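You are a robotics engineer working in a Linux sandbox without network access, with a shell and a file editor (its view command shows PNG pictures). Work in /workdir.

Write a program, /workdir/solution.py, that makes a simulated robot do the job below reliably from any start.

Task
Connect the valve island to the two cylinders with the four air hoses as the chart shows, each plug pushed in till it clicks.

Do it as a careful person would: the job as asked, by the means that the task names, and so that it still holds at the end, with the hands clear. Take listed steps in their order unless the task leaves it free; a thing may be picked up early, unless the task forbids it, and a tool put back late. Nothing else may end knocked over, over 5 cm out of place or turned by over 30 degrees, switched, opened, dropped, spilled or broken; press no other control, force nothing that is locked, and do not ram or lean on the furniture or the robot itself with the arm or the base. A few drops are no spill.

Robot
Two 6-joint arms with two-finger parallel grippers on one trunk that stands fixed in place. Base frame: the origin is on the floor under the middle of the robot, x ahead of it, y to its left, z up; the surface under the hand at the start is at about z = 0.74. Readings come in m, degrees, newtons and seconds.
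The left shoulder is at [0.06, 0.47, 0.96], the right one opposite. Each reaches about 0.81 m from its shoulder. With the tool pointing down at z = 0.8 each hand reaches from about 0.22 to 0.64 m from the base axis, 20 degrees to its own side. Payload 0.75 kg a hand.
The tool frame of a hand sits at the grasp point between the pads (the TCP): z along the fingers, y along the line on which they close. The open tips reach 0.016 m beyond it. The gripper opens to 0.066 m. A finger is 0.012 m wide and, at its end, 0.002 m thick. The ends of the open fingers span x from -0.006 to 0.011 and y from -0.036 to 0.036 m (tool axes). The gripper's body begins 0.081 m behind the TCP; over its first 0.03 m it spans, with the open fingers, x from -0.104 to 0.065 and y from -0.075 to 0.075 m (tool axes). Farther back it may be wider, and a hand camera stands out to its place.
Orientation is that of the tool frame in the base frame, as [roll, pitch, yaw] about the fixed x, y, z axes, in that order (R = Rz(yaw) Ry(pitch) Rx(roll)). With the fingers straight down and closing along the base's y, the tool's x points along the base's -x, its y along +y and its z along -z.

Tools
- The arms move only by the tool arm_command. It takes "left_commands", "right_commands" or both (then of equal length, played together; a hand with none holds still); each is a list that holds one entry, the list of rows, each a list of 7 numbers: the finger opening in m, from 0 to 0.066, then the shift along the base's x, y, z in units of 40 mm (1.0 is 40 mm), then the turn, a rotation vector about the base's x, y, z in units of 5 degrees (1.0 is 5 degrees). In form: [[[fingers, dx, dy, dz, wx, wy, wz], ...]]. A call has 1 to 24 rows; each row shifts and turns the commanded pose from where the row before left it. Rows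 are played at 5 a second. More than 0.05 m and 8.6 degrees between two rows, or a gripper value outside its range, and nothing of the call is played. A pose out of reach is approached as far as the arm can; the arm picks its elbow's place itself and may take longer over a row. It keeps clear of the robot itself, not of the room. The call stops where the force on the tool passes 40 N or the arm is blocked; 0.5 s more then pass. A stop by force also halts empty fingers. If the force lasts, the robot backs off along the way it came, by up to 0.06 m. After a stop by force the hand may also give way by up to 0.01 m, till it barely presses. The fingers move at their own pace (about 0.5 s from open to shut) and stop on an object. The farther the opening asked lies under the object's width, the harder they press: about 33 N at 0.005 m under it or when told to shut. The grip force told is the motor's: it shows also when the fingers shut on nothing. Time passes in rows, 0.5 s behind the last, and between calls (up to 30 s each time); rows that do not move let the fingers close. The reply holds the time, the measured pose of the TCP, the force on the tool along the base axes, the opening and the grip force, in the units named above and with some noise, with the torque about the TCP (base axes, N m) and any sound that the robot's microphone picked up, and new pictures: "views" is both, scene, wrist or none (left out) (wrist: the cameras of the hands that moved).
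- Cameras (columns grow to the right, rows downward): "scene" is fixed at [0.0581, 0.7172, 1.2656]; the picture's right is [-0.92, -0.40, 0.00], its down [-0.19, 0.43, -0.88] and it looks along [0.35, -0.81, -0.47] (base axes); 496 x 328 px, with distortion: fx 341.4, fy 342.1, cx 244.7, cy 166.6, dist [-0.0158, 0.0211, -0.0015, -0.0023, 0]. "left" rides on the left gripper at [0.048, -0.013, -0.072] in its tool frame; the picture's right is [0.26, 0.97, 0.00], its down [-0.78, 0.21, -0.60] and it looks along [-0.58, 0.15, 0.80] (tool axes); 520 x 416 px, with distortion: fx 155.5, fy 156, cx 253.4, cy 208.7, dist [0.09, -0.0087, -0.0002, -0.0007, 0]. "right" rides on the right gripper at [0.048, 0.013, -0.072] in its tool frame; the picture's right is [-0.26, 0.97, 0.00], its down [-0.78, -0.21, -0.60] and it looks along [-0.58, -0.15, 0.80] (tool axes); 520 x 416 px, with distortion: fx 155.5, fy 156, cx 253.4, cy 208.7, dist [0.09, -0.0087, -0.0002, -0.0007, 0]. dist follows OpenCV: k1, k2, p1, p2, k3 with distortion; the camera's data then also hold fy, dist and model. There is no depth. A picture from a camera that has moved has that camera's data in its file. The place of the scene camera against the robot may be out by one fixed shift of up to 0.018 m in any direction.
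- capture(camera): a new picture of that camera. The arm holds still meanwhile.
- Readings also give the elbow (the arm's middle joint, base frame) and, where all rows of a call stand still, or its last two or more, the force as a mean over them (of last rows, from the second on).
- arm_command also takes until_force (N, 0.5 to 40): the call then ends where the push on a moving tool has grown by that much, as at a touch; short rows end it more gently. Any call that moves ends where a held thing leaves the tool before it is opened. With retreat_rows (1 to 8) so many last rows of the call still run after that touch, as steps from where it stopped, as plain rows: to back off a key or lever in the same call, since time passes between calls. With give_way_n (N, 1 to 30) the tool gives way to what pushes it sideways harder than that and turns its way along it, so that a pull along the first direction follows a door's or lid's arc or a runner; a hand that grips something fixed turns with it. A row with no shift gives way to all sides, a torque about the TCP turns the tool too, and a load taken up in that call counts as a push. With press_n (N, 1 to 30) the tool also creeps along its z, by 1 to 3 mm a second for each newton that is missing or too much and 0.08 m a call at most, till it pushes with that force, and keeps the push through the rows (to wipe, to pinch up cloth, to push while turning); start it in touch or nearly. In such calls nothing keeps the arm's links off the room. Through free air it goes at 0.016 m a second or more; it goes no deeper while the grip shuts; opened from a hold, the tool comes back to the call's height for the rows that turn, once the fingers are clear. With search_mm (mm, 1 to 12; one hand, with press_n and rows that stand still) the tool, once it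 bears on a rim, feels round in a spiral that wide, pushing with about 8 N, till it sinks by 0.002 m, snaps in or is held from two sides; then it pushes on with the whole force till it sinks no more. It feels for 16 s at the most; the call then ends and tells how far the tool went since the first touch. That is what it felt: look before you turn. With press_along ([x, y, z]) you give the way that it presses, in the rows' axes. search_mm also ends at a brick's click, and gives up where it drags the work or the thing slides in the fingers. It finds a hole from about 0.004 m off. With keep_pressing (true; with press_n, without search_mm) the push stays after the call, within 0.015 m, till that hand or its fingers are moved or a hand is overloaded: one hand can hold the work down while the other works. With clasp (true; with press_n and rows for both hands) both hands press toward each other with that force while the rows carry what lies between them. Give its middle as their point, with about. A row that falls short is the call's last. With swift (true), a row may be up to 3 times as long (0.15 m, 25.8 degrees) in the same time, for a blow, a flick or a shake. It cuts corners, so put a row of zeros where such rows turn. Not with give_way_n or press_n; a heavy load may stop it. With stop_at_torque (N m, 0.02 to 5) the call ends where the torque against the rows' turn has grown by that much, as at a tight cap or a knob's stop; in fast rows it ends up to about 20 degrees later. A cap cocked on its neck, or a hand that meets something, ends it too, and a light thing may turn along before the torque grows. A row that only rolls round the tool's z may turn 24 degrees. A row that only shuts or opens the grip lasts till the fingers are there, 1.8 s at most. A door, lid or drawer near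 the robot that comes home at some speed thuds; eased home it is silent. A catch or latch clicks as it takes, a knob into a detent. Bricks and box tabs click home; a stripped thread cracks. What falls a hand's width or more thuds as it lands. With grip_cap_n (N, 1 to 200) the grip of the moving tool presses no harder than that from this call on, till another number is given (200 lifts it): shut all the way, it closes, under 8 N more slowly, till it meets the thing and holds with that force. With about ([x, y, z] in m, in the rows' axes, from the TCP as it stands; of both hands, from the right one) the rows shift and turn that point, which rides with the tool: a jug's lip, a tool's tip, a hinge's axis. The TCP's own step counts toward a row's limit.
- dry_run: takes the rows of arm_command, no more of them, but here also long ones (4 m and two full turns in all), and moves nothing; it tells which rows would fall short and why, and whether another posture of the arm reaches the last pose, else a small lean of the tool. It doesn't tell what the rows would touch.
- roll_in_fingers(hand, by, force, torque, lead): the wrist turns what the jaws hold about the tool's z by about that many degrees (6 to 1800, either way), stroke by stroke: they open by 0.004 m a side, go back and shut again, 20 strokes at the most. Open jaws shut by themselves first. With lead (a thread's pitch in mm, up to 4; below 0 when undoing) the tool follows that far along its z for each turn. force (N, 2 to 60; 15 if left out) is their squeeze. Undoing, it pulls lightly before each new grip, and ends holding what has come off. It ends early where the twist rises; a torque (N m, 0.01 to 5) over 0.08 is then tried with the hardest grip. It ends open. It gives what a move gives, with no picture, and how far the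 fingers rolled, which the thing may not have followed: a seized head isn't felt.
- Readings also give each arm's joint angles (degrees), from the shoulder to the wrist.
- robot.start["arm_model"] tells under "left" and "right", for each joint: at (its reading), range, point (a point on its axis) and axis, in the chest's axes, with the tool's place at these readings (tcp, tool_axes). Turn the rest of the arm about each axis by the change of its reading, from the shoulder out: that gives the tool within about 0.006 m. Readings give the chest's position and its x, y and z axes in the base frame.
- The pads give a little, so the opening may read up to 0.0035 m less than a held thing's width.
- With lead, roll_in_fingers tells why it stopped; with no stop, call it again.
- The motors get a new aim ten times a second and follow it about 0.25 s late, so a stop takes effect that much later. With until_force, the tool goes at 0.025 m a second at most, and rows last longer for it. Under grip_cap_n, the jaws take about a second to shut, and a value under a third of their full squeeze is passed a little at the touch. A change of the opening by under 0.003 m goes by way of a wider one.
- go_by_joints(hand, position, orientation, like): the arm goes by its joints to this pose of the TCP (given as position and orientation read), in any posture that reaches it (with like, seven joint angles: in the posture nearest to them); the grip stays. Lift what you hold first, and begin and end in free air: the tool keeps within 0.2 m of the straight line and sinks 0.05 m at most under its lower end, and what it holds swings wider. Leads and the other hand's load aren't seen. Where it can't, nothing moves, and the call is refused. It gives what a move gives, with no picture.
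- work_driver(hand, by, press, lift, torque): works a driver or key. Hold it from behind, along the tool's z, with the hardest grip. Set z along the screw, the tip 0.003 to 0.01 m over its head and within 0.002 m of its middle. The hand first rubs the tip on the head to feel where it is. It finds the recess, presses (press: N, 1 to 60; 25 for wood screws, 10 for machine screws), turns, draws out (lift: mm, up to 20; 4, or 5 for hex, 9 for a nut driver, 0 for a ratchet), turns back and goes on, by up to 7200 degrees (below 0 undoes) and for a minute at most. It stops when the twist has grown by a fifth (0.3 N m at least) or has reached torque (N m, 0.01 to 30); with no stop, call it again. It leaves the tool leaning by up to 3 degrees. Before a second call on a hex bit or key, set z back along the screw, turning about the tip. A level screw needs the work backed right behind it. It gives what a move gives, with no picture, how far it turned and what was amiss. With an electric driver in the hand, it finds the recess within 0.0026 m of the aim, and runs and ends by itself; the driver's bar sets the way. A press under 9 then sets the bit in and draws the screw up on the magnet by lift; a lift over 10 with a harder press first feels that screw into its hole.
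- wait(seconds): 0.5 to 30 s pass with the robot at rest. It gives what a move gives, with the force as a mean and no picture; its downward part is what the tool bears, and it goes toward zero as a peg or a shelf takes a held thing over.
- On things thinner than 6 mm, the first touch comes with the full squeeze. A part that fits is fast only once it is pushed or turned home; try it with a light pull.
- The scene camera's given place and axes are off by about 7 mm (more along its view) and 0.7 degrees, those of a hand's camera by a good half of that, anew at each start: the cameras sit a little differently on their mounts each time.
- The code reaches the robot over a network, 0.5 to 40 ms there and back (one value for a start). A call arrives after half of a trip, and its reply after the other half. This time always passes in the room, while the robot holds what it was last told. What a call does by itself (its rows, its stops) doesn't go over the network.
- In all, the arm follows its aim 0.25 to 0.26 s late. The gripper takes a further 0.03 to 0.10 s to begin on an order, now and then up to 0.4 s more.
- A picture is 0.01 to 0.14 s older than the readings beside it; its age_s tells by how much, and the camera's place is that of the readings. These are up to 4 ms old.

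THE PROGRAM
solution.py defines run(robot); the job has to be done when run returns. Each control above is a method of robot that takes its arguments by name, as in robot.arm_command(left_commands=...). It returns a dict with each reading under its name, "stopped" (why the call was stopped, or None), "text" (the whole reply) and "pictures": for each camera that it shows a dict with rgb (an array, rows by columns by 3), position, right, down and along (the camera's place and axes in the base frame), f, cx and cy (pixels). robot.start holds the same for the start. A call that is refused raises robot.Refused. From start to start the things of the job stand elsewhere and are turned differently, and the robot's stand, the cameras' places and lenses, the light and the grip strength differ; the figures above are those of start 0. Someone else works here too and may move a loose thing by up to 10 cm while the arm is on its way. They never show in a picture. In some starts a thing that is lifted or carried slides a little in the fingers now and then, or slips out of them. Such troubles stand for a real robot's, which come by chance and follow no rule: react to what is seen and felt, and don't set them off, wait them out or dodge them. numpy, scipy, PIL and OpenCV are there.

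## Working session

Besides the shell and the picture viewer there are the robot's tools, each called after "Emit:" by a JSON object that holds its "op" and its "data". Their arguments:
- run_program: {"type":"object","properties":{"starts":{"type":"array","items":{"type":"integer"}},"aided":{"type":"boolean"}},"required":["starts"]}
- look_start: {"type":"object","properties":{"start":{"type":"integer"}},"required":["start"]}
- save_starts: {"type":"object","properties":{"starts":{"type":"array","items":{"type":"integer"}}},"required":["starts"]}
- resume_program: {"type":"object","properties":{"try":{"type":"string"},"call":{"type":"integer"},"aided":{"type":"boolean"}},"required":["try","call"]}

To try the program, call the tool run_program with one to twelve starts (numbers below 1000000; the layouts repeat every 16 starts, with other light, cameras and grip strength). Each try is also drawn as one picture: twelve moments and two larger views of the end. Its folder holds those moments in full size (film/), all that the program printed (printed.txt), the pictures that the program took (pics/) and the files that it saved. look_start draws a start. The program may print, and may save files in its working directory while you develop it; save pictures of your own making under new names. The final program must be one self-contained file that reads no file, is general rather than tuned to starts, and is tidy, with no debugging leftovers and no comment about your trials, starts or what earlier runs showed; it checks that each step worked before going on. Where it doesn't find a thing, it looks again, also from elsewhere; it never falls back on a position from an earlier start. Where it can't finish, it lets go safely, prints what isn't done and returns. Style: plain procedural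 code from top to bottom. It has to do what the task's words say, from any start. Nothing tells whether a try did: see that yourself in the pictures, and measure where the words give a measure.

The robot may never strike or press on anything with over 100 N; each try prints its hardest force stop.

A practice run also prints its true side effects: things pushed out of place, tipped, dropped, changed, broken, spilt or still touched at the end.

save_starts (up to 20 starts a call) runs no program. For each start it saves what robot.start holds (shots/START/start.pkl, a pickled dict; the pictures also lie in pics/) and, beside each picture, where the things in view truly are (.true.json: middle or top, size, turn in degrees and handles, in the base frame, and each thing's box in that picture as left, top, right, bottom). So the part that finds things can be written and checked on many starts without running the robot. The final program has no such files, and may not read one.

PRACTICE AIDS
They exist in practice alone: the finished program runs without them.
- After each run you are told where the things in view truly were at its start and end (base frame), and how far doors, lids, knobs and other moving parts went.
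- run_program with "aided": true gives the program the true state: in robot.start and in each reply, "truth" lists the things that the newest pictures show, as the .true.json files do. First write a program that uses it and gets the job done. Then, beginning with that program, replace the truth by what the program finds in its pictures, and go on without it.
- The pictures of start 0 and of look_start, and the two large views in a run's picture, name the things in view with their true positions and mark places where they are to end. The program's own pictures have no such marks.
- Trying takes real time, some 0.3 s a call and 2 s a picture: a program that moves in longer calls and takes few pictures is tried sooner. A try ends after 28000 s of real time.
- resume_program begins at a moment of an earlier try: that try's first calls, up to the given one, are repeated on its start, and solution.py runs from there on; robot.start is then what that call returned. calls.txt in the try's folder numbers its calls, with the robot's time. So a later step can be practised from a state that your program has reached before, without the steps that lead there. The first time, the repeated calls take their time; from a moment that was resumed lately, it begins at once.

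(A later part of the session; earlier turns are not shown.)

```bash
cd /workdir; ls; wc -l src/*; cat dev/build.sh; cat src/a_base.py src/b_pic.py
```

```text
__pycache__
dev
pics
runs
shots
solution.py
src
start0
v
   63 src/a_base.py
  155 src/b_pic.py
  157 src/c_see.py
  128 src/d_plug.py
  175 src/e_arm.py
  409 src/f_job.py
 1087 total
#!/bin/bash
# build.sh [final]
cd /workdir
if [ "$1" = final ]; then cat src/[a-z]_*.py | grep -v '#DBG$' > solution.py; else cat src/[a-z]_*.py dev/dbg.py > solution.py; fi
python -m py_compile solution.py && wc -l solution.py
"""Connects a valve island to two cylinders with four push-in air hoses.

Each hand works from its own camera: it finds the rig and the plugs, picks a plug off
the table, measures how the plug sits in the fingers, lines it up with its port and
pushes it in till it snaps.  Lengths are in metres, angles in radians unless named.
"""
import cv2
import numpy as np
from scipy.ndimage import map_coordinates
from scipy.spatial.transform import Rotation

MM = 0.001
DEG = np.pi / 180
X, Y, Z = np.eye(3)
HANDS = ("left", "right")
SIDE = {"left": 1, "right": -1}
TABLE = 0.74

# The rig's own frame: x into the port faces, y to the left, z up from the table.
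PORT_Y = {"GATE IN": 0.330, "GATE OUT": 0.180, "1A": 0.066, "1B": 0.026,
          "2A": -0.026, "2B": -0.066, "PUSHER OUT": -0.180, "PUSHER IN": -0.330}
PORT_Z = 0.048

# The chart, as colour, valve port and cylinder port.  The inner valve ports come first,
# since the fingers need room beside them.
CHART = [("yellow", "1B", "PUSHER IN"), ("blue", "2A", "GATE OUT"),
         ("yellow", "2B", "GATE IN"), ("blue", "1A", "PUSHER OUT")]
HOSE_LENGTH = 0.58      # between the middles of its plugs


def check(condition, trouble):
    """Ends the present attempt when a step has not worked."""
    if not condition:
        raise RuntimeError(trouble)


# ---------------------------------------------------------------- geometry

def turn(vector):
    return Rotation.from_rotvec(vector).as_matrix()


def turn_between(start, end):
    return Rotation.from_matrix(end @ start.T).as_rotvec()


def unit(v):
    return v / np.maximum(np.linalg.norm(v, axis=-1, keepdims=True), 1e-12)


def wrap(angle):
    return (angle + np.pi) % (2 * np.pi) - np.pi


def attitude(yaw=0.0, tilt=0.0, roll=0.0):
    """Tool axes: fingers down, tipped forward by tilt, rolled about the forward line."""
    return turn(yaw * Z) @ turn(roll * X) @ turn(-tilt * Y) @ np.diag([-1.0, 1.0, -1.0])


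def read_pose(reply, hand):
    axes = Rotation.from_euler("xyz", reply[hand + "_orientation"], degrees=True)
    return np.array(reply[hand + "_position"], float), axes.as_matrix()


# ---------------------------------------------------------------- pictures

def make_view(reply, hand):
    """A hand's picture with its grey and colour maps and the poses that belong to it."""
    picture = reply["pictures"][hand]
    tcp, tool = read_pose(reply, hand)
    u, _, vt = np.linalg.svd(np.array([picture[k] for k in ("right", "down", "along")]).T)
    rgb = np.asarray(picture["rgb"], np.float32)
    mat = rgb[:150].reshape(-1, 3)
    mat = mat[(mat.min(1) > 0.7 * mat.max(1)) & (mat.min(1) > 40) & (mat.max(1) < 250)]
    if len(mat) > 500:
        cast = np.median(mat / mat.mean(1, keepdims=True), axis=0)
        rgb = rgb / cast.astype(np.float32)
    red, green, blue = cv2.split(rgb)
    total = cv2.GaussianBlur(red + green + blue, (0, 0), 1.0) + 30
    return {"hand": hand, "lens": picture, "tcp": tcp, "tool": tool,
            "opening": reply[hand + "_grip_width"],
            "eye": tool.T @ (np.array(picture["position"]) - tcp), "axes": tool.T @ u @ vt,
            "clear": np.pad(np.ones(np.subtract(red.shape, 8), np.uint8), 4),
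            "grey": (red + green + blue) / 3, "hue": (blue - red) / 2,
            "blue": (blue - red) / total, "yellow": (0.5 * (red + green) - blue) / total}


def project(view, points):
    """Pixels of points given in the tool's frame."""
    lens = view["lens"]
    local = (points - view["eye"]) @ view["axes"]
    depth = np.maximum(local[..., 2], 1e-3)
    x, y = np.clip(local[..., 0] / depth, -2, 2), np.clip(local[..., 1] / depth, -2, 2)
    k1, k2, p1, p2, k3 = lens["dist"]
    r2 = x * x + y * y
    gain = 1 + r2 * (k1 + r2 * (k2 + r2 * k3))
    u = x * gain + 2 * p1 * x * y + p2 * (r2 + 2 * x * x)
    v = y * gain + p1 * (r2 + 2 * y * y) + 2 * p2 * x * y
    return np.stack([lens["f"] * u + lens["cx"], lens["fy"] * v + lens["cy"]], -1)


def sight_lines(view, pixels):
    """Directions of pixels in the tool's frame."""
    lens = view["lens"]
    matrix = np.array([[lens["f"], 0, lens["cx"]], [0, lens["fy"], lens["cy"]], [0, 0, 1.0]])
    flat = cv2.undistortPointsIter(np.asarray(pixels, float).reshape(-1, 1, 2), matrix,
                                   np.array(lens["dist"], float), None, None, (3, 40, 1e-8))
    flat = flat.reshape(-1, 2)
    return unit(np.c_[flat, np.ones(len(flat))]) @ view["axes"].T


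def sample(image, pixels):
    return map_coordinates(image, [pixels[..., 1], pixels[..., 0]], order=1, mode="nearest")


def in_sight(view, pixels):
    """Whether these pixels lie in the picture, with nothing known to be in front of them."""
    rows, columns = view["clear"].shape
    u, v = np.moveaxis(np.clip(np.rint(pixels), 0, [columns - 1, rows - 1]).astype(int), -1, 0)
    return view["clear"][v, u] > 0


# ---------------------------------------------------------------- fitting outlines

def segment(start, end, count, outward, kind):
    """Marks along an edge, as rows of point, tangent, outward direction and kind."""
    start, end = np.array(start, float), np.array(end, float)
    points = start + (np.arange(count)[:, None] + 0.5) / count * (end - start)
    return np.c_[points, np.tile(np.r_[unit(end - start), outward, kind], (count, 1))]


# Kinds of mark: darker inside, any step in grey, the end of a colour, a blue line.
DARK, STEP, BLUE, YELLOW, RING = range(5)


def responses(view, marks, reach):
    """How well the picture shows each mark at half-pixel offsets along its normal."""
    points, kinds = marks[:, :3], marks[:, 9]
    pixels = project(view, points)
    tangent = unit(project(view, points + 1e-4 * marks[:, 3:6]) - pixels)
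    normal = tangent[:, ::-1] * [1, -1]
    outward = project(view, points + 1e-4 * marks[:, 6:9]) - pixels
    normal *= np.where((normal * outward).sum(1) < 0, -1, 1)[:, None]
    offsets = np.arange(-reach - 2, reach + 2.01, 0.5)
    grid = (pixels[:, None, None] + offsets[:, None, None] * normal[:, None, None]
            + np.array([-1.0, 0, 1])[:, None] * tangent[:, None, None])
    score = np.zeros((len(marks), len(offsets) - 8))
    for kind in np.unique(kinds):
        mine = kinds == kind
        grey = sample(view["grey"], grid[mine]).mean(2)
        scale = 0.15 * grey.mean(1, keepdims=True) + 6
        step = (grey[:, 6:-2] - grey[:, 2:-6]) / scale
        if kind in (DARK, STEP):
            score[mine] = step if kind == DARK else np.abs(step)
            continue
        colour = sample(view["yellow" if kind == YELLOW else "blue"], grid[mine]).mean(2)
        if kind == RING:
            score[mine] = (colour[:, 4:-4] - 0.5 * (colour[:, :-8] + colour[:, 8:])) / 0.04
        else:
            hue = sample(view["hue"], grid[mine]).mean(2)
            score[mine] = (np.clip((colour[:, :-8] - colour[:, 8:]) / 0.10, 0, 1)
                           * 1.5 * np.hypot(step, (hue[:, 6:-2] - hue[:, 2:-6]) / scale))
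    return pixels, normal, offsets[4:-4], score


def match(view, marks, reach):
    """The nearest clear edge of each mark: its pixel, its normal and how far to trust it."""
    pixels, normal, offsets, score = responses(view, marks, reach)
    inner = score[:, 1:-1]
    peaks = np.where((inner >= score[:, :-2]) & (inner >= score[:, 2:]), inner, 0)
    best = np.argmax(np.sqrt(np.maximum(peaks, 0)) / (1 + (offsets[1:-1] / reach) ** 2), axis=1)
    rows = np.arange(len(marks))
    low, top, high = (score[rows, best + k] for k in range(3))
    shift = offsets[best + 1] + 0.25 * np.clip((high - low) / np.maximum(2 * top - low - high, 1e-6), -1, 1)
    trust = np.clip((peaks[rows, best] - 0.25) / 0.75, 0, 1) * in_sight(view, pixels)
    return pixels + shift[:, None] * normal, normal, trust


def fit_outline(view, outline, values, prior, spread, reaches):
    """Moves the values till outline(values), marks in the tool's frame, lies on the picture.

    Returns the values and, for each mark, how well the picture bears it out (0 to 1,
    or nan where it cannot be seen).
    """
    values = np.array(values, float)
    for reach in reaches:
        marks = outline(values)
        found, normal, trust = match(view, marks, reach)
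        seen = in_sight(view, project(view, marks[:, :3]))

        def misses(trial):
            return ((project(view, outline(trial)[:, :3]) - found) * normal).sum(1)

        miss = misses(values)
        slopes = np.array([(misses(values + 1e-3 * d) - miss) / 1e-3 for d in np.diag(spread)]).T
        step = np.zeros(len(values))
        for scale in (0.5 * reach, 0.3 * reach, 0.2 * reach + 0.2, 0.2 * reach + 0.2):
            weight = trust / (1 + ((miss + slopes @ step) / scale) ** 2) ** 2 / (2 * scale ** 2)
            step = -np.linalg.solve(slopes.T @ (weight[:, None] * slopes) + np.eye(len(values)),
                                    slopes.T @ (weight * miss) + (values - prior) / spread)
        values += step * spread
    support = trust * np.exp(-0.5 * (misses(values) / 0.8) ** 2)
    return values, np.where(seen, support, np.nan)


def contrast(view, marks, moved, gap):
    """Mean contrast across the marks for each set of their moved points."""
    _, normal, _, _ = responses(view, marks, 1)
    pixels = project(view, moved)
    inside = sample(view["grey"], pixels - gap * normal)
    outside = sample(view["grey"], pixels + gap * normal)
    return (np.clip((outside - inside) / (outside + inside + 10), -0.3, 0.3)
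            * in_sight(view, pixels)).mean(-1)


def lattice(*axes):
    return np.stack(np.meshgrid(*axes, indexing="ij"), -1).reshape(-1, len(axes))
```

```bash
cd /workdir; cat src/e_arm.py; cat dev/dbg.py
```

```text
# ---------------------------------------------------------------- moving the arms
# Goals are true poses of the tool in the rig's frame.  Each arm keeps what its camera last
# told about the error of its readings: a shift of the place and a lean of the axes.

JOINTS = [0, 1, 3, 4, 5, 6]
DEAD_BAND = np.array([0.08, 0.84, 0.33, 0.15, 0.12, 0.05]) * DEG    # friction, to either side
STIFFNESS = np.array([64, 156, 315, 37, 100, 8.0])                  # N m per radian
MOST_LAG = 0.065        # an aim farther from the tool counts as a blocked arm
WIDE = 0.066


def new_cell(robot):
    cell = {"robot": robot, "reply": robot.start, "heading": np.eye(3), "filled": [], "setbacks": 0}
    for hand in HANDS:
        cell[hand] = {"cell": cell, "hand": hand, "side": SIDE[hand], "model": robot.start["arm_model"][hand],
                      "aim": read_pose(robot.start, hand), "grip": WIDE, "sag": np.zeros(6),
                      "shift": -np.array([0.5, 0, TABLE]), "lean": np.eye(3), "eye": None, "plug": None}
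    return cell


def forward(arm, joints):
    """The tool's pose in the base frame and its Jacobian."""
    model, reply = arm["model"], arm["cell"]["reply"]
    axes, place = np.array(reply["chest axes"]).T, np.array(reply["chest position"])
    lines = []
    for angle, k in zip(joints, JOINTS):
        axis, point = unit(np.array(model["axis"][k])), np.array(model["point"][k])
        lines.append((axes @ axis, axes @ point + place))
        step = turn(axis * (angle - model["at"][k] * DEG))
        place, axes = place + axes @ (point - step @ point), axes @ step
    place = place + axes @ model["tcp"]
    axes = Rotation.from_matrix(axes @ np.array(model["tool_axes"]).T).as_matrix()
    directions, points = np.array(lines).transpose(1, 0, 2)
    return (place, axes), np.c_[np.cross(directions, place - points), directions].T


def inverse(arm, pose, joints):
    """Joint angles for a pose in the base frame, reached from the given ones."""
    for _ in range(40):
        (place, axes), jacobian = forward(arm, joints)
        error = np.r_[pose[0] - place, turn_between(axes, pose[1])]
        if np.abs(error).max() < 1e-6:
            break
        step = np.linalg.solve(jacobian.T @ jacobian + 1e-5 * np.eye(6), jacobian.T @ error)
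        joints = joints + step * min(1, 0.25 / np.abs(step).max())
        joints[2] = max(joints[2], 5 * DEG)
    return joints


def joints_now(arm):
    reply = arm["cell"]["reply"]
    return inverse(arm, read_pose(reply, arm["hand"]), np.array(reply[arm["hand"] + "_joint angles"])[JOINTS] * DEG)


def joints_for(arm, pose):
    reading = arm["cell"]["heading"].T @ (pose[0] - arm["shift"]), arm["lean"].T @ pose[1]
    return inverse(arm, reading, joints_now(arm))


def pose_now(arm):
    place, axes = read_pose(arm["cell"]["reply"], arm["hand"])
    return arm["cell"]["heading"] @ place + arm["shift"], arm["lean"] @ axes


def set_pose_now(arm, pose):
    place, axes = read_pose(arm["cell"]["reply"], arm["hand"])
    arm["shift"], arm["lean"] = pose[0] - arm["cell"]["heading"] @ place, pose[1] @ axes.T


def grip_width(arm):
    return arm["cell"]["reply"][arm["hand"] + "_grip_width"]


def holding(arm):
    return arm["grip"] == 0 and 0.012 < grip_width(arm) < 0.0185


def resting_aim(arm):
    """The aim at which the arm stays where it is without pushing."""
    return forward(arm, joints_now(arm) + arm["sag"])[0]


def way_to(arm, aim):
    """The shift and the turn from the arm's aim to a new one, in the units of a row."""
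    way = np.r_[aim[0] - arm["aim"][0], turn_between(arm["aim"][1], aim[1])]
    return way / np.repeat([0.04, 5 * DEG], 3)


def in_reach(arm, pose):
    row = [0.03] + way_to(arm, forward(arm, joints_for(arm, pose) + arm["sag"])[0]).tolist()
    reply = arm["cell"]["robot"].dry_run(**{arm["hand"] + "_commands": [[row]]})
    return arm["hand"] + " hand would fall short" not in reply


def play(legs, step=0.03, still=1, look=False, free=True):
    """Takes each arm's aim in a straight line to a new one, with the fingers at arm["grip"]."""
    cell = legs[0][0]["cell"]
    ways = [way_to(arm, aim) for arm, aim in legs]
    count = max(int(max(np.linalg.norm(w[:3]) * 0.04 / step, np.linalg.norm(w[3:]) / 1.4)) + 1 for w in ways)
    rows = {}
    for (arm, aim), way in zip(legs, ways):
        rows[arm["hand"] + "_commands"] = ([[arm["grip"]] + (way / count).tolist()] * count
                                           + [[arm["grip"]] + [0.0] * 6] * still)
        arm["aim"] = aim
    for first in range(0, count + still, 24):
        views = {"views": "wrist"} if look and first + 24 >= count + still else {}
        cell["reply"] = cell["robot"].arm_command(
            **{name: [part[first:first + 24]] for name, part in rows.items()}, **views)
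        record(cell)  #DBG
        if cell["reply"]["stopped"]:
            say("stopped:", cell["reply"]["stopped"])  #DBG
            for arm, _ in legs:
                arm["aim"] = resting_aim(arm) if free else read_pose(cell["reply"], arm["hand"])
            return False
    return True


def move(legs, step=0.03, look=False, push=None):
    """Moves arms to poses, allowing for sag and friction; push is a force along the rig's x.

    Without a push the way has to be free, and the move teaches how the joints sag.
    """
    plans = []
    for arm, pose in legs:
        now, goal = joints_now(arm), joints_for(arm, pose)
        aim = goal + arm["sag"] + np.sign(goal - now) * DEAD_BAND
        if push is None:
            aim = np.where(np.abs(goal - now) > 0.04 * DEG, aim, inverse(arm, arm["aim"], now))
        else:
            jacobian = forward(arm, goal)[1][:3]
            bend = arm["cell"]["heading"][0] @ jacobian / STIFFNESS
            aim += bend * min(push, MOST_LAG / np.linalg.norm(jacobian @ bend))
        plans.append((arm, now, aim))
    done = play([(arm, forward(arm, aim)[0]) for arm, _, aim in plans], step, look=look, free=push is None)
    for arm, before, aim in plans:
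        check(not arm["plug"] or holding(arm), "the plug slipped out of the fingers")
        if push is None:
            check(done, "the arm was stopped on its way")
            now = joints_now(arm)
            went, lag = now - before, aim - now
            rate = np.interp(np.abs(went), [0.11 * DEG, 0.12 * DEG, 1.5 * DEG], [0, 0.5, 1])
            sag = arm["sag"] + rate * (lag - np.sign(went) * DEAD_BAND - arm["sag"])
            arm["sag"] = np.clip(np.clip(sag, lag - 1.2 * DEAD_BAND, lag + 1.2 * DEAD_BAND), -6 * DEG, 6 * DEG)


def settle(arm, pose, tolerance, step=0.02, tries=5):
    """Moves again and again till the readings are within the tolerance along each axis."""
    for _ in range(tries):
        move([(arm, pose)], step)
        if (np.abs(pose_now(arm)[0] - pose[0]) < tolerance).all():
            break


def set_grip(arm, opening):
    """Eases any push and sets the fingers."""
    play([(arm, resting_aim(arm))], 0.006, free=False)
    arm["grip"] = opening
    play([(arm, arm["aim"])], still=4, free=False)


def picture(arm):
    """The arm's picture: the one that came with the last move, else a new one."""
    cell, hand = arm["cell"], arm["hand"]
    if hand not in (cell["reply"].get("pictures") or {}):
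        cell["reply"] = dict(cell["reply"], pictures=cell["robot"].capture(camera=hand)["pictures"])
        record(cell, True)  #DBG
    return make_view(cell["reply"], hand)


def look(arm):
    view = dict(picture(arm), eye=arm["eye"])
    hide_fingers(view)
    return view


# ---- development only
import pickle, time, traceback
np.set_printoptions(precision=1, suppress=True, linewidth=220)
LOG, LINES, LIMIT, SETBACKS = [], [], 640, 4
def record(cell, shot=False):
    r = cell["reply"]
    if not shot and len(LOG) > LIMIT: raise KeyError("call limit")
    LOG.append(dict(r, shot=shot, tag="", aims={h: cell[h]["aim"] for h in HANDS}, sag={h: cell[h]["sag"].copy() for h in HANDS}, marks=[]))
def say(*a):
    LINES.append("[%d] " % len(LOG) + " ".join("%.3g" % x if isinstance(x, float) else str(x) for x in a))
def mark(arm, tag, view, what):
    LOG[-1]["marks"].append(dict(what, tag=tag, hand=arm["hand"], eye=view["eye"], now=pose_now(arm), plug=arm["plug"]))
def snapshot(cell, name):
    r = cell["robot"].capture(camera="scene")
    cv2.imwrite("s_%03d_%s.png" % (len(LOG), name.replace(" ", "")), np.asarray(r["pictures"]["scene"]["rgb"])[:, :, ::-1])
    open("trace.txt", "w").write("\n".join(LINES) + "\n")
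def true_tip(arm, port):
    r = arm["cell"]["reply"]
    if arm["hand"] not in (r.get("pictures") or {}) or "truth" not in r: return ""
    p = read_pose(r, arm["hand"])[0]
    ps = [t for t in r["truth"] if t["name"] == "hose plug"]
    if not ps: return ""
    t = min(ps, key=lambda t: np.linalg.norm(t["centre"] - p))
    y, e = np.radians(t["yaw"]), np.radians(t["tilt"] - 90)
    tip = np.array(t["centre"]) + 0.024 * np.array([-np.sin(y) * np.cos(e), np.cos(y) * np.cos(e), np.sin(e)])
    return "TRUE %s yaw %d pitch %d" % ((tip - [0, PORT_Y[port], 0.788]) / MM, t["yaw"] + 90, t["tilt"] - 90)
def held_text(arm):
    p = arm["plug"]; m, f = p["pose"]
    return "%s tilt %.1f yaw %.1f roll %.0f boot %.2f metal %.2f tip %.2f w %.1f" % (m / MM, np.degrees(np.arcsin(f[2, 0])), np.degrees(np.arcsin(f[1, 0])), np.degrees(np.arctan2(-f[1, 2], f[1, 1])), p["boot"], p["metal"], p["tip"], grip_width(arm) / MM)
def ends_text(ends):
    return ["%s(%d %d %.1f y%d q%.1f m%.1f)" % (e["colour"][0], *(e["at"] / MM), e["yaw"] / DEG, e["quality"], e["metal"]) for e in ends]
def force_text(arm):
    return "F" + str(np.array(arm["cell"]["reply"][arm["hand"] + "_contact_force"]).round().astype(int))
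_run = run
def run(robot):
    t = time.time()
    try:
        _run(robot)
    except Exception:
        LINES.append(traceback.format_exc()); print(LINES[-1][-600:])
    finally:
        open("trace.txt", "w").write("\n".join(LINES) + "\n")
        pickle.dump([dict(robot.start, tag="start", marks=[])] + LOG, open("log.pkl", "wb"))
        print("calls", len(LOG), "real %d s" % (time.time() - t))
```

```bash
cd /workdir; cat src/f_job.py
```

```text
# ---------------------------------------------------------------- finding the rig and the hoses

SURVEY_HEIGHT = 0.21
SURVEY_SPOTS = [(-0.17, 0.27), (-0.06, 0.28), (-0.09, 0.15), (-0.17, 0.15), (-0.08, 0.42), (-0.17, 0.42)]


def find_rig(cell):
    """Sets each arm's frame to the rig's, and finds where the cameras sit on the hands."""
    arms = [cell[hand] for hand in HANDS]
    views = {arm["hand"]: [picture(arm)] for arm in arms}
    marks, found = rig_marks(PORT_Y), {}
    for x, y, tilt in ((-0.17, 0.17, 30), (-0.20, 0.13, 25), (-0.15, 0.22, 30), (-0.22, 0.20, 35)):
        move([(arm, (np.array([x, arm["side"] * y, 0.19]), attitude(0, tilt * DEG))) for arm in arms], look=True)
        for arm in arms:
            views[arm["hand"]].append(picture(arm))
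            arm["eye"] = locate_camera(views[arm["hand"]])
            pose, support = search_rig(look(arm), marks, pose_now(arm), 0.16)
            rings = np.nansum(support[marks[:, 9] == RING]) / 16
            say(arm["hand"], "eye", arm["eye"] / MM, "rig", pose[0] / MM, edge_share(support), rings)  #DBG
            if edge_share(support) > 0.9 and rings > 1.0:
                found[arm["hand"]] = pose, read_pose(cell["reply"], arm["hand"])
        if len(found) == 2:
            seen, read = (found["left"][k][0] - found["right"][k][0] for k in (0, 1))
            if abs(np.linalg.norm(seen) - np.linalg.norm(read)) < 0.025:
                cell["heading"] = turn(wrap(np.arctan2(seen[1], seen[0]) - np.arctan2(read[1], read[0])) * Z)
                for arm in arms:
                    pose, reading = found[arm["hand"]]
                    arm["table fit"] = pose[0] - cell["heading"] @ reading[0], pose[1] @ reading[1].T
                return
    check(False, "the valve island was not found")


def apart(one, other):
    return np.linalg.norm((one["at"] - other["at"])[:2])


def coloured_ground(view, pose):
    """Points of the table, in the rig's frame, that a hose covers in this picture."""
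    rows, columns = np.nonzero((view["blue"] > 0.14) | (view["yellow"] > 0.14))
    if not len(rows):
        return np.zeros((0, 3))
    lines = sight_lines(view, np.c_[columns, rows]) @ pose[1].T
    lines = lines[lines[:, 2] < -0.45]
    eye = pose[0] + pose[1] @ view["eye"]
    points = eye + lines * (0.004 - eye[2]) / lines[:, 2:]
    return points[points[:, 0] < PLATE_FRONT]


def room(end, ends, hoses):
    """The free width beside a plug's axis where the fingers go, to its left and to its right."""
    body = lattice(np.arange(-0.012, 0.011, 0.004), [-HEX_CORNER, 0, HEX_CORNER], [0])
    points = np.vstack([hoses] + [e["at"] + body @ turn(e["yaw"] * Z).T for e in ends if e is not end])
    along, across, _ = ((points - end["at"]) @ turn(end["yaw"] * Z)).T
    across = across[np.abs(along) < 0.007]
    return np.array([min([0.03, *(k * across)[k * across > 0.0085]]) for k in (1, -1)])


def before_port(port, distance, height=PORT_Z):
    return np.array([-distance, PORT_Y[port], height])


def plugged_in(end, eye, ports):
    """Whether what looks like a plug on the table is one that sits in a port."""
    line = unit(end["at"] - eye)
    return abs(end["yaw"]) < 50 * DEG and any(
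        np.linalg.norm(np.cross(line, before_port(port, HEX_FRONT) - eye)) < 0.025 for port in ports)


def loose_ends(arm, colour, span):
    """The plugs of this colour that lie on the table in the arm's picture."""
    view, (place, axes) = look(arm), pose_now(arm)
    ends = [end for each in COLOUR_KIND for end in find_ends(view, place, axes, each, span)]
    mark(arm, "ends", view, {"marks": np.vstack([np.zeros((0, 10))] + [e["marks"] for e in ends]), "support": np.concatenate([[]] + [e["support"] for e in ends])})  #DBG
    say("     ", arm["hand"], "sees", *ends_text(ends))  #DBG
    ends = [e for e in ends if e["quality"] > 1.7 and e["metal"] > 0.2 and e["at"][0] < -0.008
            and not plugged_in(e, place + axes @ view["eye"], arm["cell"]["filled"])]
    hoses = coloured_ground(view, (place, axes))
    for end in ends:
        end["room"] = room(end, ends, hoses)
    return [e for e in ends if e["colour"] == colour]


def over_table(arm, x, aside):
    """A pose for looking down on the arm's own side, with the picture square to the rig."""
    return np.array([x, arm["side"] * aside, SURVEY_HEIGHT]), attitude(-arm["side"] * 15 * DEG)


def survey(arm, colour, count, likely=(), wanted=lambda end: True):
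    """Looks down from spot after spot till so many plugs have shown clearly on the arm's side."""
    arm["shift"], arm["lean"] = arm["table fit"]
    arm["grip"], ends = WIDE, []
    for spot in np.roll([*likely, *SURVEY_SPOTS], -arm["cell"]["setbacks"], axis=0):
        move([(arm, over_table(arm, *spot))], look=True)
        seen = [e for e in loose_ends(arm, colour, 0.3)
                if wanted(e) and arm["side"] * (e["at"][1] + 0.12 * np.sin(e["yaw"])) > 0]
        seen, ends = sorted(ends + seen, key=lambda e: -e["quality"]), []
        for end in seen:
            if all(apart(end, better) > 0.016 for better in ends):
                ends.append(end)
        clear = [e for e in ends if e["quality"] > 2.1]
        if len(clear) >= count:
            return clear
    return ends[:count]


# ---------------------------------------------------------------- picking a plug up and laying it down

TILT = 19 * DEG         # of the fingers against a held plug, which keeps them off the port's face
CARRY_HEIGHT = 0.08
LANES = (-0.19, -0.115)  # where plugs are laid down, well away from the table's edge and the rig


def raised(pose, height):
    return pose[0] + height * Z, pose[1]


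def grasp_pose(arm, end, opening, offset=0.0):
    """The pose with the finger ends on the table beside the hexagon, leaning clear of the rig and the robot."""
    from_rig = np.clip(23 * DEG - np.arctan((-end["at"][0] - 0.022) / 0.08), 0, 30 * DEG)
    for lean in np.arange(from_rig, -36 * DEG, -4 * DEG):
        for yaw in end["yaw"] - arm["side"] * np.arange(0, 60, 3) * DEG:
            axes = attitude(yaw, TILT + lean * max(np.cos(yaw), 0), -lean * np.sin(yaw))
            corners = lattice([-0.005, 0.005], [-opening / 2 - 0.001, opening / 2 + 0.001], [0]) @ axes.T
            depth = (HEX_FLAT + corners[:, 2].min()) / -axes[2, 2]
            place = (end["at"] + turn(end["yaw"] * Z) @ [-0.0035, offset, 0]
                     + axes @ [-FINGER_X, 0, depth - FINGER_END])
            if abs(joints_for(arm, (place, axes))[5]) < 163 * DEG:
                break
        if from_rig > 0 or in_reach(arm, (place - [0.004, 0, 0.008], axes)):
            return place, axes
    check(False, "a plug lay out of reach")


def sight_end(arm, end, span, within):
    """The same plug in a new picture."""
    ends = [e for e in loose_ends(arm, end["colour"], span) if apart(e, end) < within]
    check(ends, "a plug was no longer where it had been seen")
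    return min(ends, key=lambda e: apart(e, end))


def take(arm, end):
    """Picks a plug up by its hexagon, with the camera over the hose."""
    arm["grip"] = 0.045
    for _ in range(3):
        expected = end
        move([(arm, raised(grasp_pose(arm, end, 0.03), 0.09))], look=True)
        end = sight_end(arm, end, 0.18, 0.13)
        if apart(end, expected) < 0.02:
            break
    inner = np.clip(end["room"] - 0.003, 0.011, 0.014)
    arm["grip"], offset = float(inner.sum()), (inner[0] - inner[1]) / 2
    say(arm["hand"], "take", end["colour"], end["at"] / MM, end["yaw"] / DEG, "room", end["room"] / MM)  #DBG
    settle(arm, raised(grasp_pose(arm, end, arm["grip"], offset), 0.026), 0.002)
    end = sight_end(arm, end, 0.07, 0.012)
    pose = grasp_pose(arm, end, arm["grip"], offset)
    settle(arm, raised(pose, 0.018), np.array([0.001, 0.001, 0.003]), tries=3)
    move([(arm, raised(pose, -0.004))], 0.005, push=0)
    say("  down", (pose_now(arm)[0] - pose[0]) / MM, force_text(arm), "lean %.0f" % np.degrees(np.arcsin(pose[1][2, 1])))  #DBG
    set_grip(arm, 0.0)
    check(holding(arm), "the fingers missed the plug")
    place, axes = pose_now(arm)
    middle = axes.T @ (end["at"] - np.r_[place[:2], pose[0][2] + 0.0005]) * [1, 0, 1]
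    heading = unit(axes.T @ turn(end["yaw"] * Z)[:, 0] * [1, 0, 1])
    arm["plug"] = {"colour": end["colour"], "pose": (middle, np.c_[heading, Y, np.cross(heading, Y)])}
    arm["berth"] = np.clip(end["at"][0], LANES[0], -0.07), max(arm["side"] * end["at"][1], 0.15)
    say("  grasped", middle / MM, "off", (place - pose[0]) / MM, grip_width(arm))  #DBG
    move([(arm, raised(pose, 0.03))], 0.012)


def plug_pose(arm, tip, yaw=0.0, roll=0.0, dip=0.0):
    """The tool's pose that puts the held plug's tip at this point, with the nose down by dip."""
    middle, frame = arm["plug"]["pose"]
    axes = attitude(yaw, TILT, roll)
    for _ in range(3):
        axes = turn(np.cross(axes @ frame[:, 0], turn(yaw * Z) @ turn(dip * Y) @ X)) @ axes
    return tip - axes @ (middle + TIP * frame[:, 0]), axes


def over_berth(arm, height):
    """The pose with the held plug so high over the place where it is to lie, pointing outward."""
    x, aside = arm["berth"]
    return plug_pose(arm, np.array([x, arm["side"] * (aside + TIP), HEX_CORNER + height]), arm["side"] * 90 * DEG)


def draw_back(arm):
    """Lifts the tool over the plugs and ports around it, and away from the rig."""
    place, axes = pose_now(arm)
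    move([(arm, (np.array([min(place[0], -0.07), place[1], max(place[2], CARRY_HEIGHT)]), axes))], 0.02)


def let_go(arm):
    """Opens a little and draws the fingers off upward and back."""
    arm["plug"] = None
    set_grip(arm, max(0.026, min(arm["grip"], grip_width(arm))))
    place, axes = pose_now(arm)
    if place[2] < 0.1:
        move([(arm, (place - 0.03 * axes[:, 2], axes))], 0.01, push=0)
        move([(arm, (np.array([np.clip(place[0], -0.17, -0.08), place[1], 0.14]), axes))], push=0)


def put_down(arm):
    settle(arm, over_berth(arm, 0.015), 0.004, tries=2)
    move([(arm, over_berth(arm, 0.001))], 0.007, push=0)
    let_go(arm)


def draw_out(holder, seeker, colour):
    """Draws a hose aside by one end and lays that down; returns its other end, now near the middle.

    Of the two hoses of a colour the rear one is taken first.  When the other's turn comes,
    the first one's loose end lies far more than a hose's length from the end in the hand.
    """
    filled = holder["cell"]["filled"]
    twins = sum(each == colour and valve not in filled for each, valve, _ in CHART)
    parked = sum(valve in filled and PORT_Y[valve] * holder["side"] < 0 for _, valve, _ in CHART)

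    def handiest(ends):
        return max(ends, key=lambda e: (e["room"].min() > 0.011, -e["at"][0]))

    ends = survey(holder, colour, twins, [(-0.06, 0.28)] * (twins == 1))
    check(ends, "no " + colour + " plug was found")
    far = handiest(ends)
    for aside in (0.41, 0.44, 0.47):
        spot = {"at": np.array([LANES[parked], holder["side"] * aside, HEX_FLAT])}
        if aside > 0.41 or apart(far, spot) > 0.04:
            if not holder["plug"]:
                take(holder, far)
            holder["berth"], far = (LANES[parked], aside), spot
            move([(holder, over_berth(holder, 0.03))], 0.015)
        ends = survey(seeker, colour, 1, [(LANES[parked] + 0.035, HOSE_LENGTH - aside)],
                      lambda e: apart(e, far) < HOSE_LENGTH + 0.04)
        say("  drawn", aside, *ends_text(ends), [e["room"] / MM for e in ends])  #DBG
        if ends and handiest(ends)["room"].min() > 0.011:
            break
    if holder["plug"]:
        put_down(holder)
    check(ends, "the other end of a " + colour + " hose was not found")
    return handiest(ends)


# ---------------------------------------------------------------- plugging in

def tip_now(arm):
    (place, axes), (middle, frame) = pose_now(arm), arm["plug"]["pose"]
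    return place + axes @ (middle + TIP * frame[:, 0])


def facing(arm, tip, dip=0.0):
    """The pose with the held plug's tip at this point and facing the rig."""
    return plug_pose(arm, tip, 0, arm["roll"], dip)


def choose_roll(arm, port):
    """Leans the hand toward its own shoulder where the port lies far across."""
    for roll in np.arange(0, 36, 5) * DEG:
        arm["roll"] = -arm["side"] * roll
        if joints_for(arm, facing(arm, before_port(port, -0.013)))[2] > 50 * DEG:
            break


def measure_plug(arm):
    """Finds how the plug sits in the fingers, and checks that it can be pushed home like that."""
    view, colour, (middle, frame) = picture(arm), arm["plug"]["colour"], arm["plug"]["pose"]
    view["eye"] = arm["eye"]
    heading = unit(frame[:, 0] * [1, 0, 1])
    level = np.c_[heading, Y, np.cross(heading, Y)]
    spread = [0.004, 0.0003, 0.0012, 0.1, 0.12, 0.015]
    fits = []
    for along, pitch, roll in lattice([0, -0.003, 0.003, -0.006, 0.006], np.array([0, -8, 8, -16, 16]) * DEG, [0, 30 * DEG]):
        prior = middle * [1, 0, 1] + along * heading, level @ turn(pitch * Y) @ turn(roll * X)
        fits.append(fit_plug(view, colour, prior, prior, spread, (4, 3, 2, 1.5, 1.5)))
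    arm["plug"] = plug = max(fits, key=lambda f: f["boot"] + f["metal"])
    middle, frame = plug["pose"]
    clearance = HEX_FRONT - ((FINGER_FRONT - middle) @ frame[:, 0]).max()
    mark(arm, "held", view, plug)  #DBG
    say(arm["hand"], "held", held_text(arm), "clear", clearance / MM)  #DBG
    check(plug["boot"] > 0.45 and plug["metal"] > 0.35 and np.arcsin(frame[2, 0]) < 30 * DEG
          and clearance > 0.0005 and middle[0] > -0.008 and middle[2] < 0.014, "the plug sat badly in the fingers")


def sight_rig(arm, port, slack, sway):
    """The arm's pose from its picture of the rig, and how much of the port's ring shows (0 to 1).

    Slack and sway tell how far off the place and the axes may have been.
    """
    view, prior, (middle, frame) = look(arm), pose_now(arm), arm["plug"]["pose"]
    hide(view, np.array([middle + (x * X + radius * HEXAGON) @ frame.T for x, radius in
                         ((-TIP, HEX_FLAT), (HEX_FRONT, HEX_CORNER), (HEX_FRONT, 0.003), (TIP, 0.002))]))
    marks = rig_marks([name for name in PORT_Y if name not in arm["cell"]["filled"]] + [port] * 2)
    fits = [refine_in_rig(view, marks, prior, prior, [slack / 2] * 3 + [sway] * 3, (5, 3, 2, 1.5))]
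    if slack > 0.01:
        fits.append(search_rig(view, marks, prior, slack))
    pose, support = max(fits, key=lambda f: np.nansum(f[1]))
    ring = np.nansum(support[-16:]) / 16
    say("  rig", (pose[0] - prior[0]) / MM, turn_between(prior[1], pose[1]) / DEG, "edge", edge_share(support), "ring", ring, "all", [int(np.nansum(f[1])) for f in fits])  #DBG
    mark(arm, "rig", view, {"marks": seen_from(marks, *pose), "support": support, "fit": pose, "port": port, "filled": list(arm["cell"]["filled"])})  #DBG
    return pose, ring if edge_share(support) > 0.5 else 0


def line_up(arm, port, line):
    """Brings the plug's tip in front of a point of the port's face, looking again as it comes closer."""
    for aside in (0, 0.01, -0.01):
        move([(arm, facing(arm, before_port(port, 0.035, 0.095) + aside * Y))], 0.02, look=True)
        set_pose_now(arm, sight_rig(arm, port, 0.02, 0.04)[0])
        for distance, tolerance in ((0.020, 0.002), (0.008, 0.001)):
            settle(arm, facing(arm, line - distance * X), np.array([0.002, tolerance, tolerance]))
            pose, ring = sight_rig(arm, port, 3 * tolerance, 0.008)
            if ring < 0.3:
                break
            set_pose_now(arm, pose)
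        else:
            say("  seen", (tip_now(arm) - line) / MM, true_tip(arm, port))  #DBG
            settle(arm, facing(arm, line - 0.004 * X), np.array([0.0015, 0.0005, 0.0005]))
            say("  ready", (tip_now(arm) - line) / MM)  #DBG
            return
    check(False, "the port " + port + " was not made out")


def push_home(arm, line):
    """Feeds the nipple into the bore, then pushes harder and harder till the plug snaps in."""
    move([(arm, facing(arm, line + 0.0015 * X))], 0.003, push=1)
    say("   touch", (tip_now(arm) - line) / MM)  #DBG
    for force, lead in ((5, 2), (8, 2), (12, 2), (15, 3), (18, 4), (20, 5), (22, 6), (24, 8), (24, 10)):
        depth = (tip_now(arm) - line)[0]
        if force > 8 and depth < 0.003:
            break
        move([(arm, facing(arm, line + (depth + lead * MM) * X))], 0.004, push=force)
        reply = arm["cell"]["reply"]
        say("   push", force, (tip_now(arm) - line) / MM, force_text(arm), grip_width(arm), "snap" in reply["text"])  #DBG
        if "snap" in reply["text"]:
            return True
        if reply["stopped"]:
            break
    return False


def plug_in(arm, port):
    """Puts the held plug into its port, trying a little to each side where it meets the rim."""
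    draw_back(arm)
    choose_roll(arm, port)
    for dy, dz in ((0, 0), (0, 0.8), (0, -1.0), (1.2, 0), (-1.2, 0), (0, 2.0)):
        move([(arm, facing(arm, before_port(port, 0.075, 0.07), 20 * DEG))], 0.02, look=True)
        measure_plug(arm)
        line = before_port(port, 0) + np.array([0, dy, dz]) * MM
        say(" try", port, dy, dz, "roll", arm["roll"] / DEG)  #DBG
        line_up(arm, port, line)
        if push_home(arm, line):
            arm["cell"]["filled"].append(port)
            say("RESULT", port)  #DBG
            let_go(arm)
            return
        play([(arm, resting_aim(arm))], 0.006, free=False)
        move([(arm, facing(arm, line - 0.015 * X))], 0.005, push=0)
    check(False, "the plug did not go into " + port)


# ---------------------------------------------------------------- the job

def stand_clear(cell):
    """Lays down whatever is held and lifts both hands away from the work."""
    for arm in (cell[hand] for hand in HANDS):
        try:
            if arm["plug"] and holding(arm):
                draw_back(arm)
                move([(arm, over_berth(arm, 0.06))], 0.02)
                put_down(arm)
        except (RuntimeError, cell["robot"].Refused) as trouble:
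            print("While laying a plug down:", trouble)
        let_go(arm)


def connect(cell, colour, port):
    """Finds the plug for a port, picks it up and plugs it in."""
    arm, other = (cell[hand] for hand in (HANDS if PORT_Y[port] > 0 else HANDS[::-1]))
    if abs(PORT_Y[port]) < 0.1:
        end = draw_out(other, arm, colour)
    else:
        ends = survey(arm, colour, 1, [(-0.14, 0.38)])
        check(ends, "the " + colour + " plug for " + port + " was not found")
        end = ends[0]
    take(arm, end)
    plug_in(arm, port)
    move([(arm, over_table(arm, -0.12, 0.28))])
    snapshot(cell, port)  #DBG


def run(robot):
    cell = new_cell(robot)
    steps = [(colour, valve) for colour, valve, _ in CHART]
    steps += sorted(((colour, port) for colour, _, port in CHART), key=lambda step: abs(PORT_Y[step[1]]))
    for _ in range(SETBACKS):
        try:
            if "table fit" not in cell["left"]:
                find_rig(cell)
            for colour, port in steps:
                if port not in cell["filled"]:
                    connect(cell, colour, port)
                    cell["setbacks"] = 0
            break
        except (RuntimeError, robot.Refused) as trouble:
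            say("FAILED", trouble)  #DBG
            print("Setback:", trouble)
            cell["setbacks"] += 1
            stand_clear(cell)
            snapshot(cell, "fail")  #DBG
    missing = [port for port in PORT_Y if port not in cell["filled"]]
    print("Not connected: " + ", ".join(missing) if missing else "All eight plugs have clicked in.")
```

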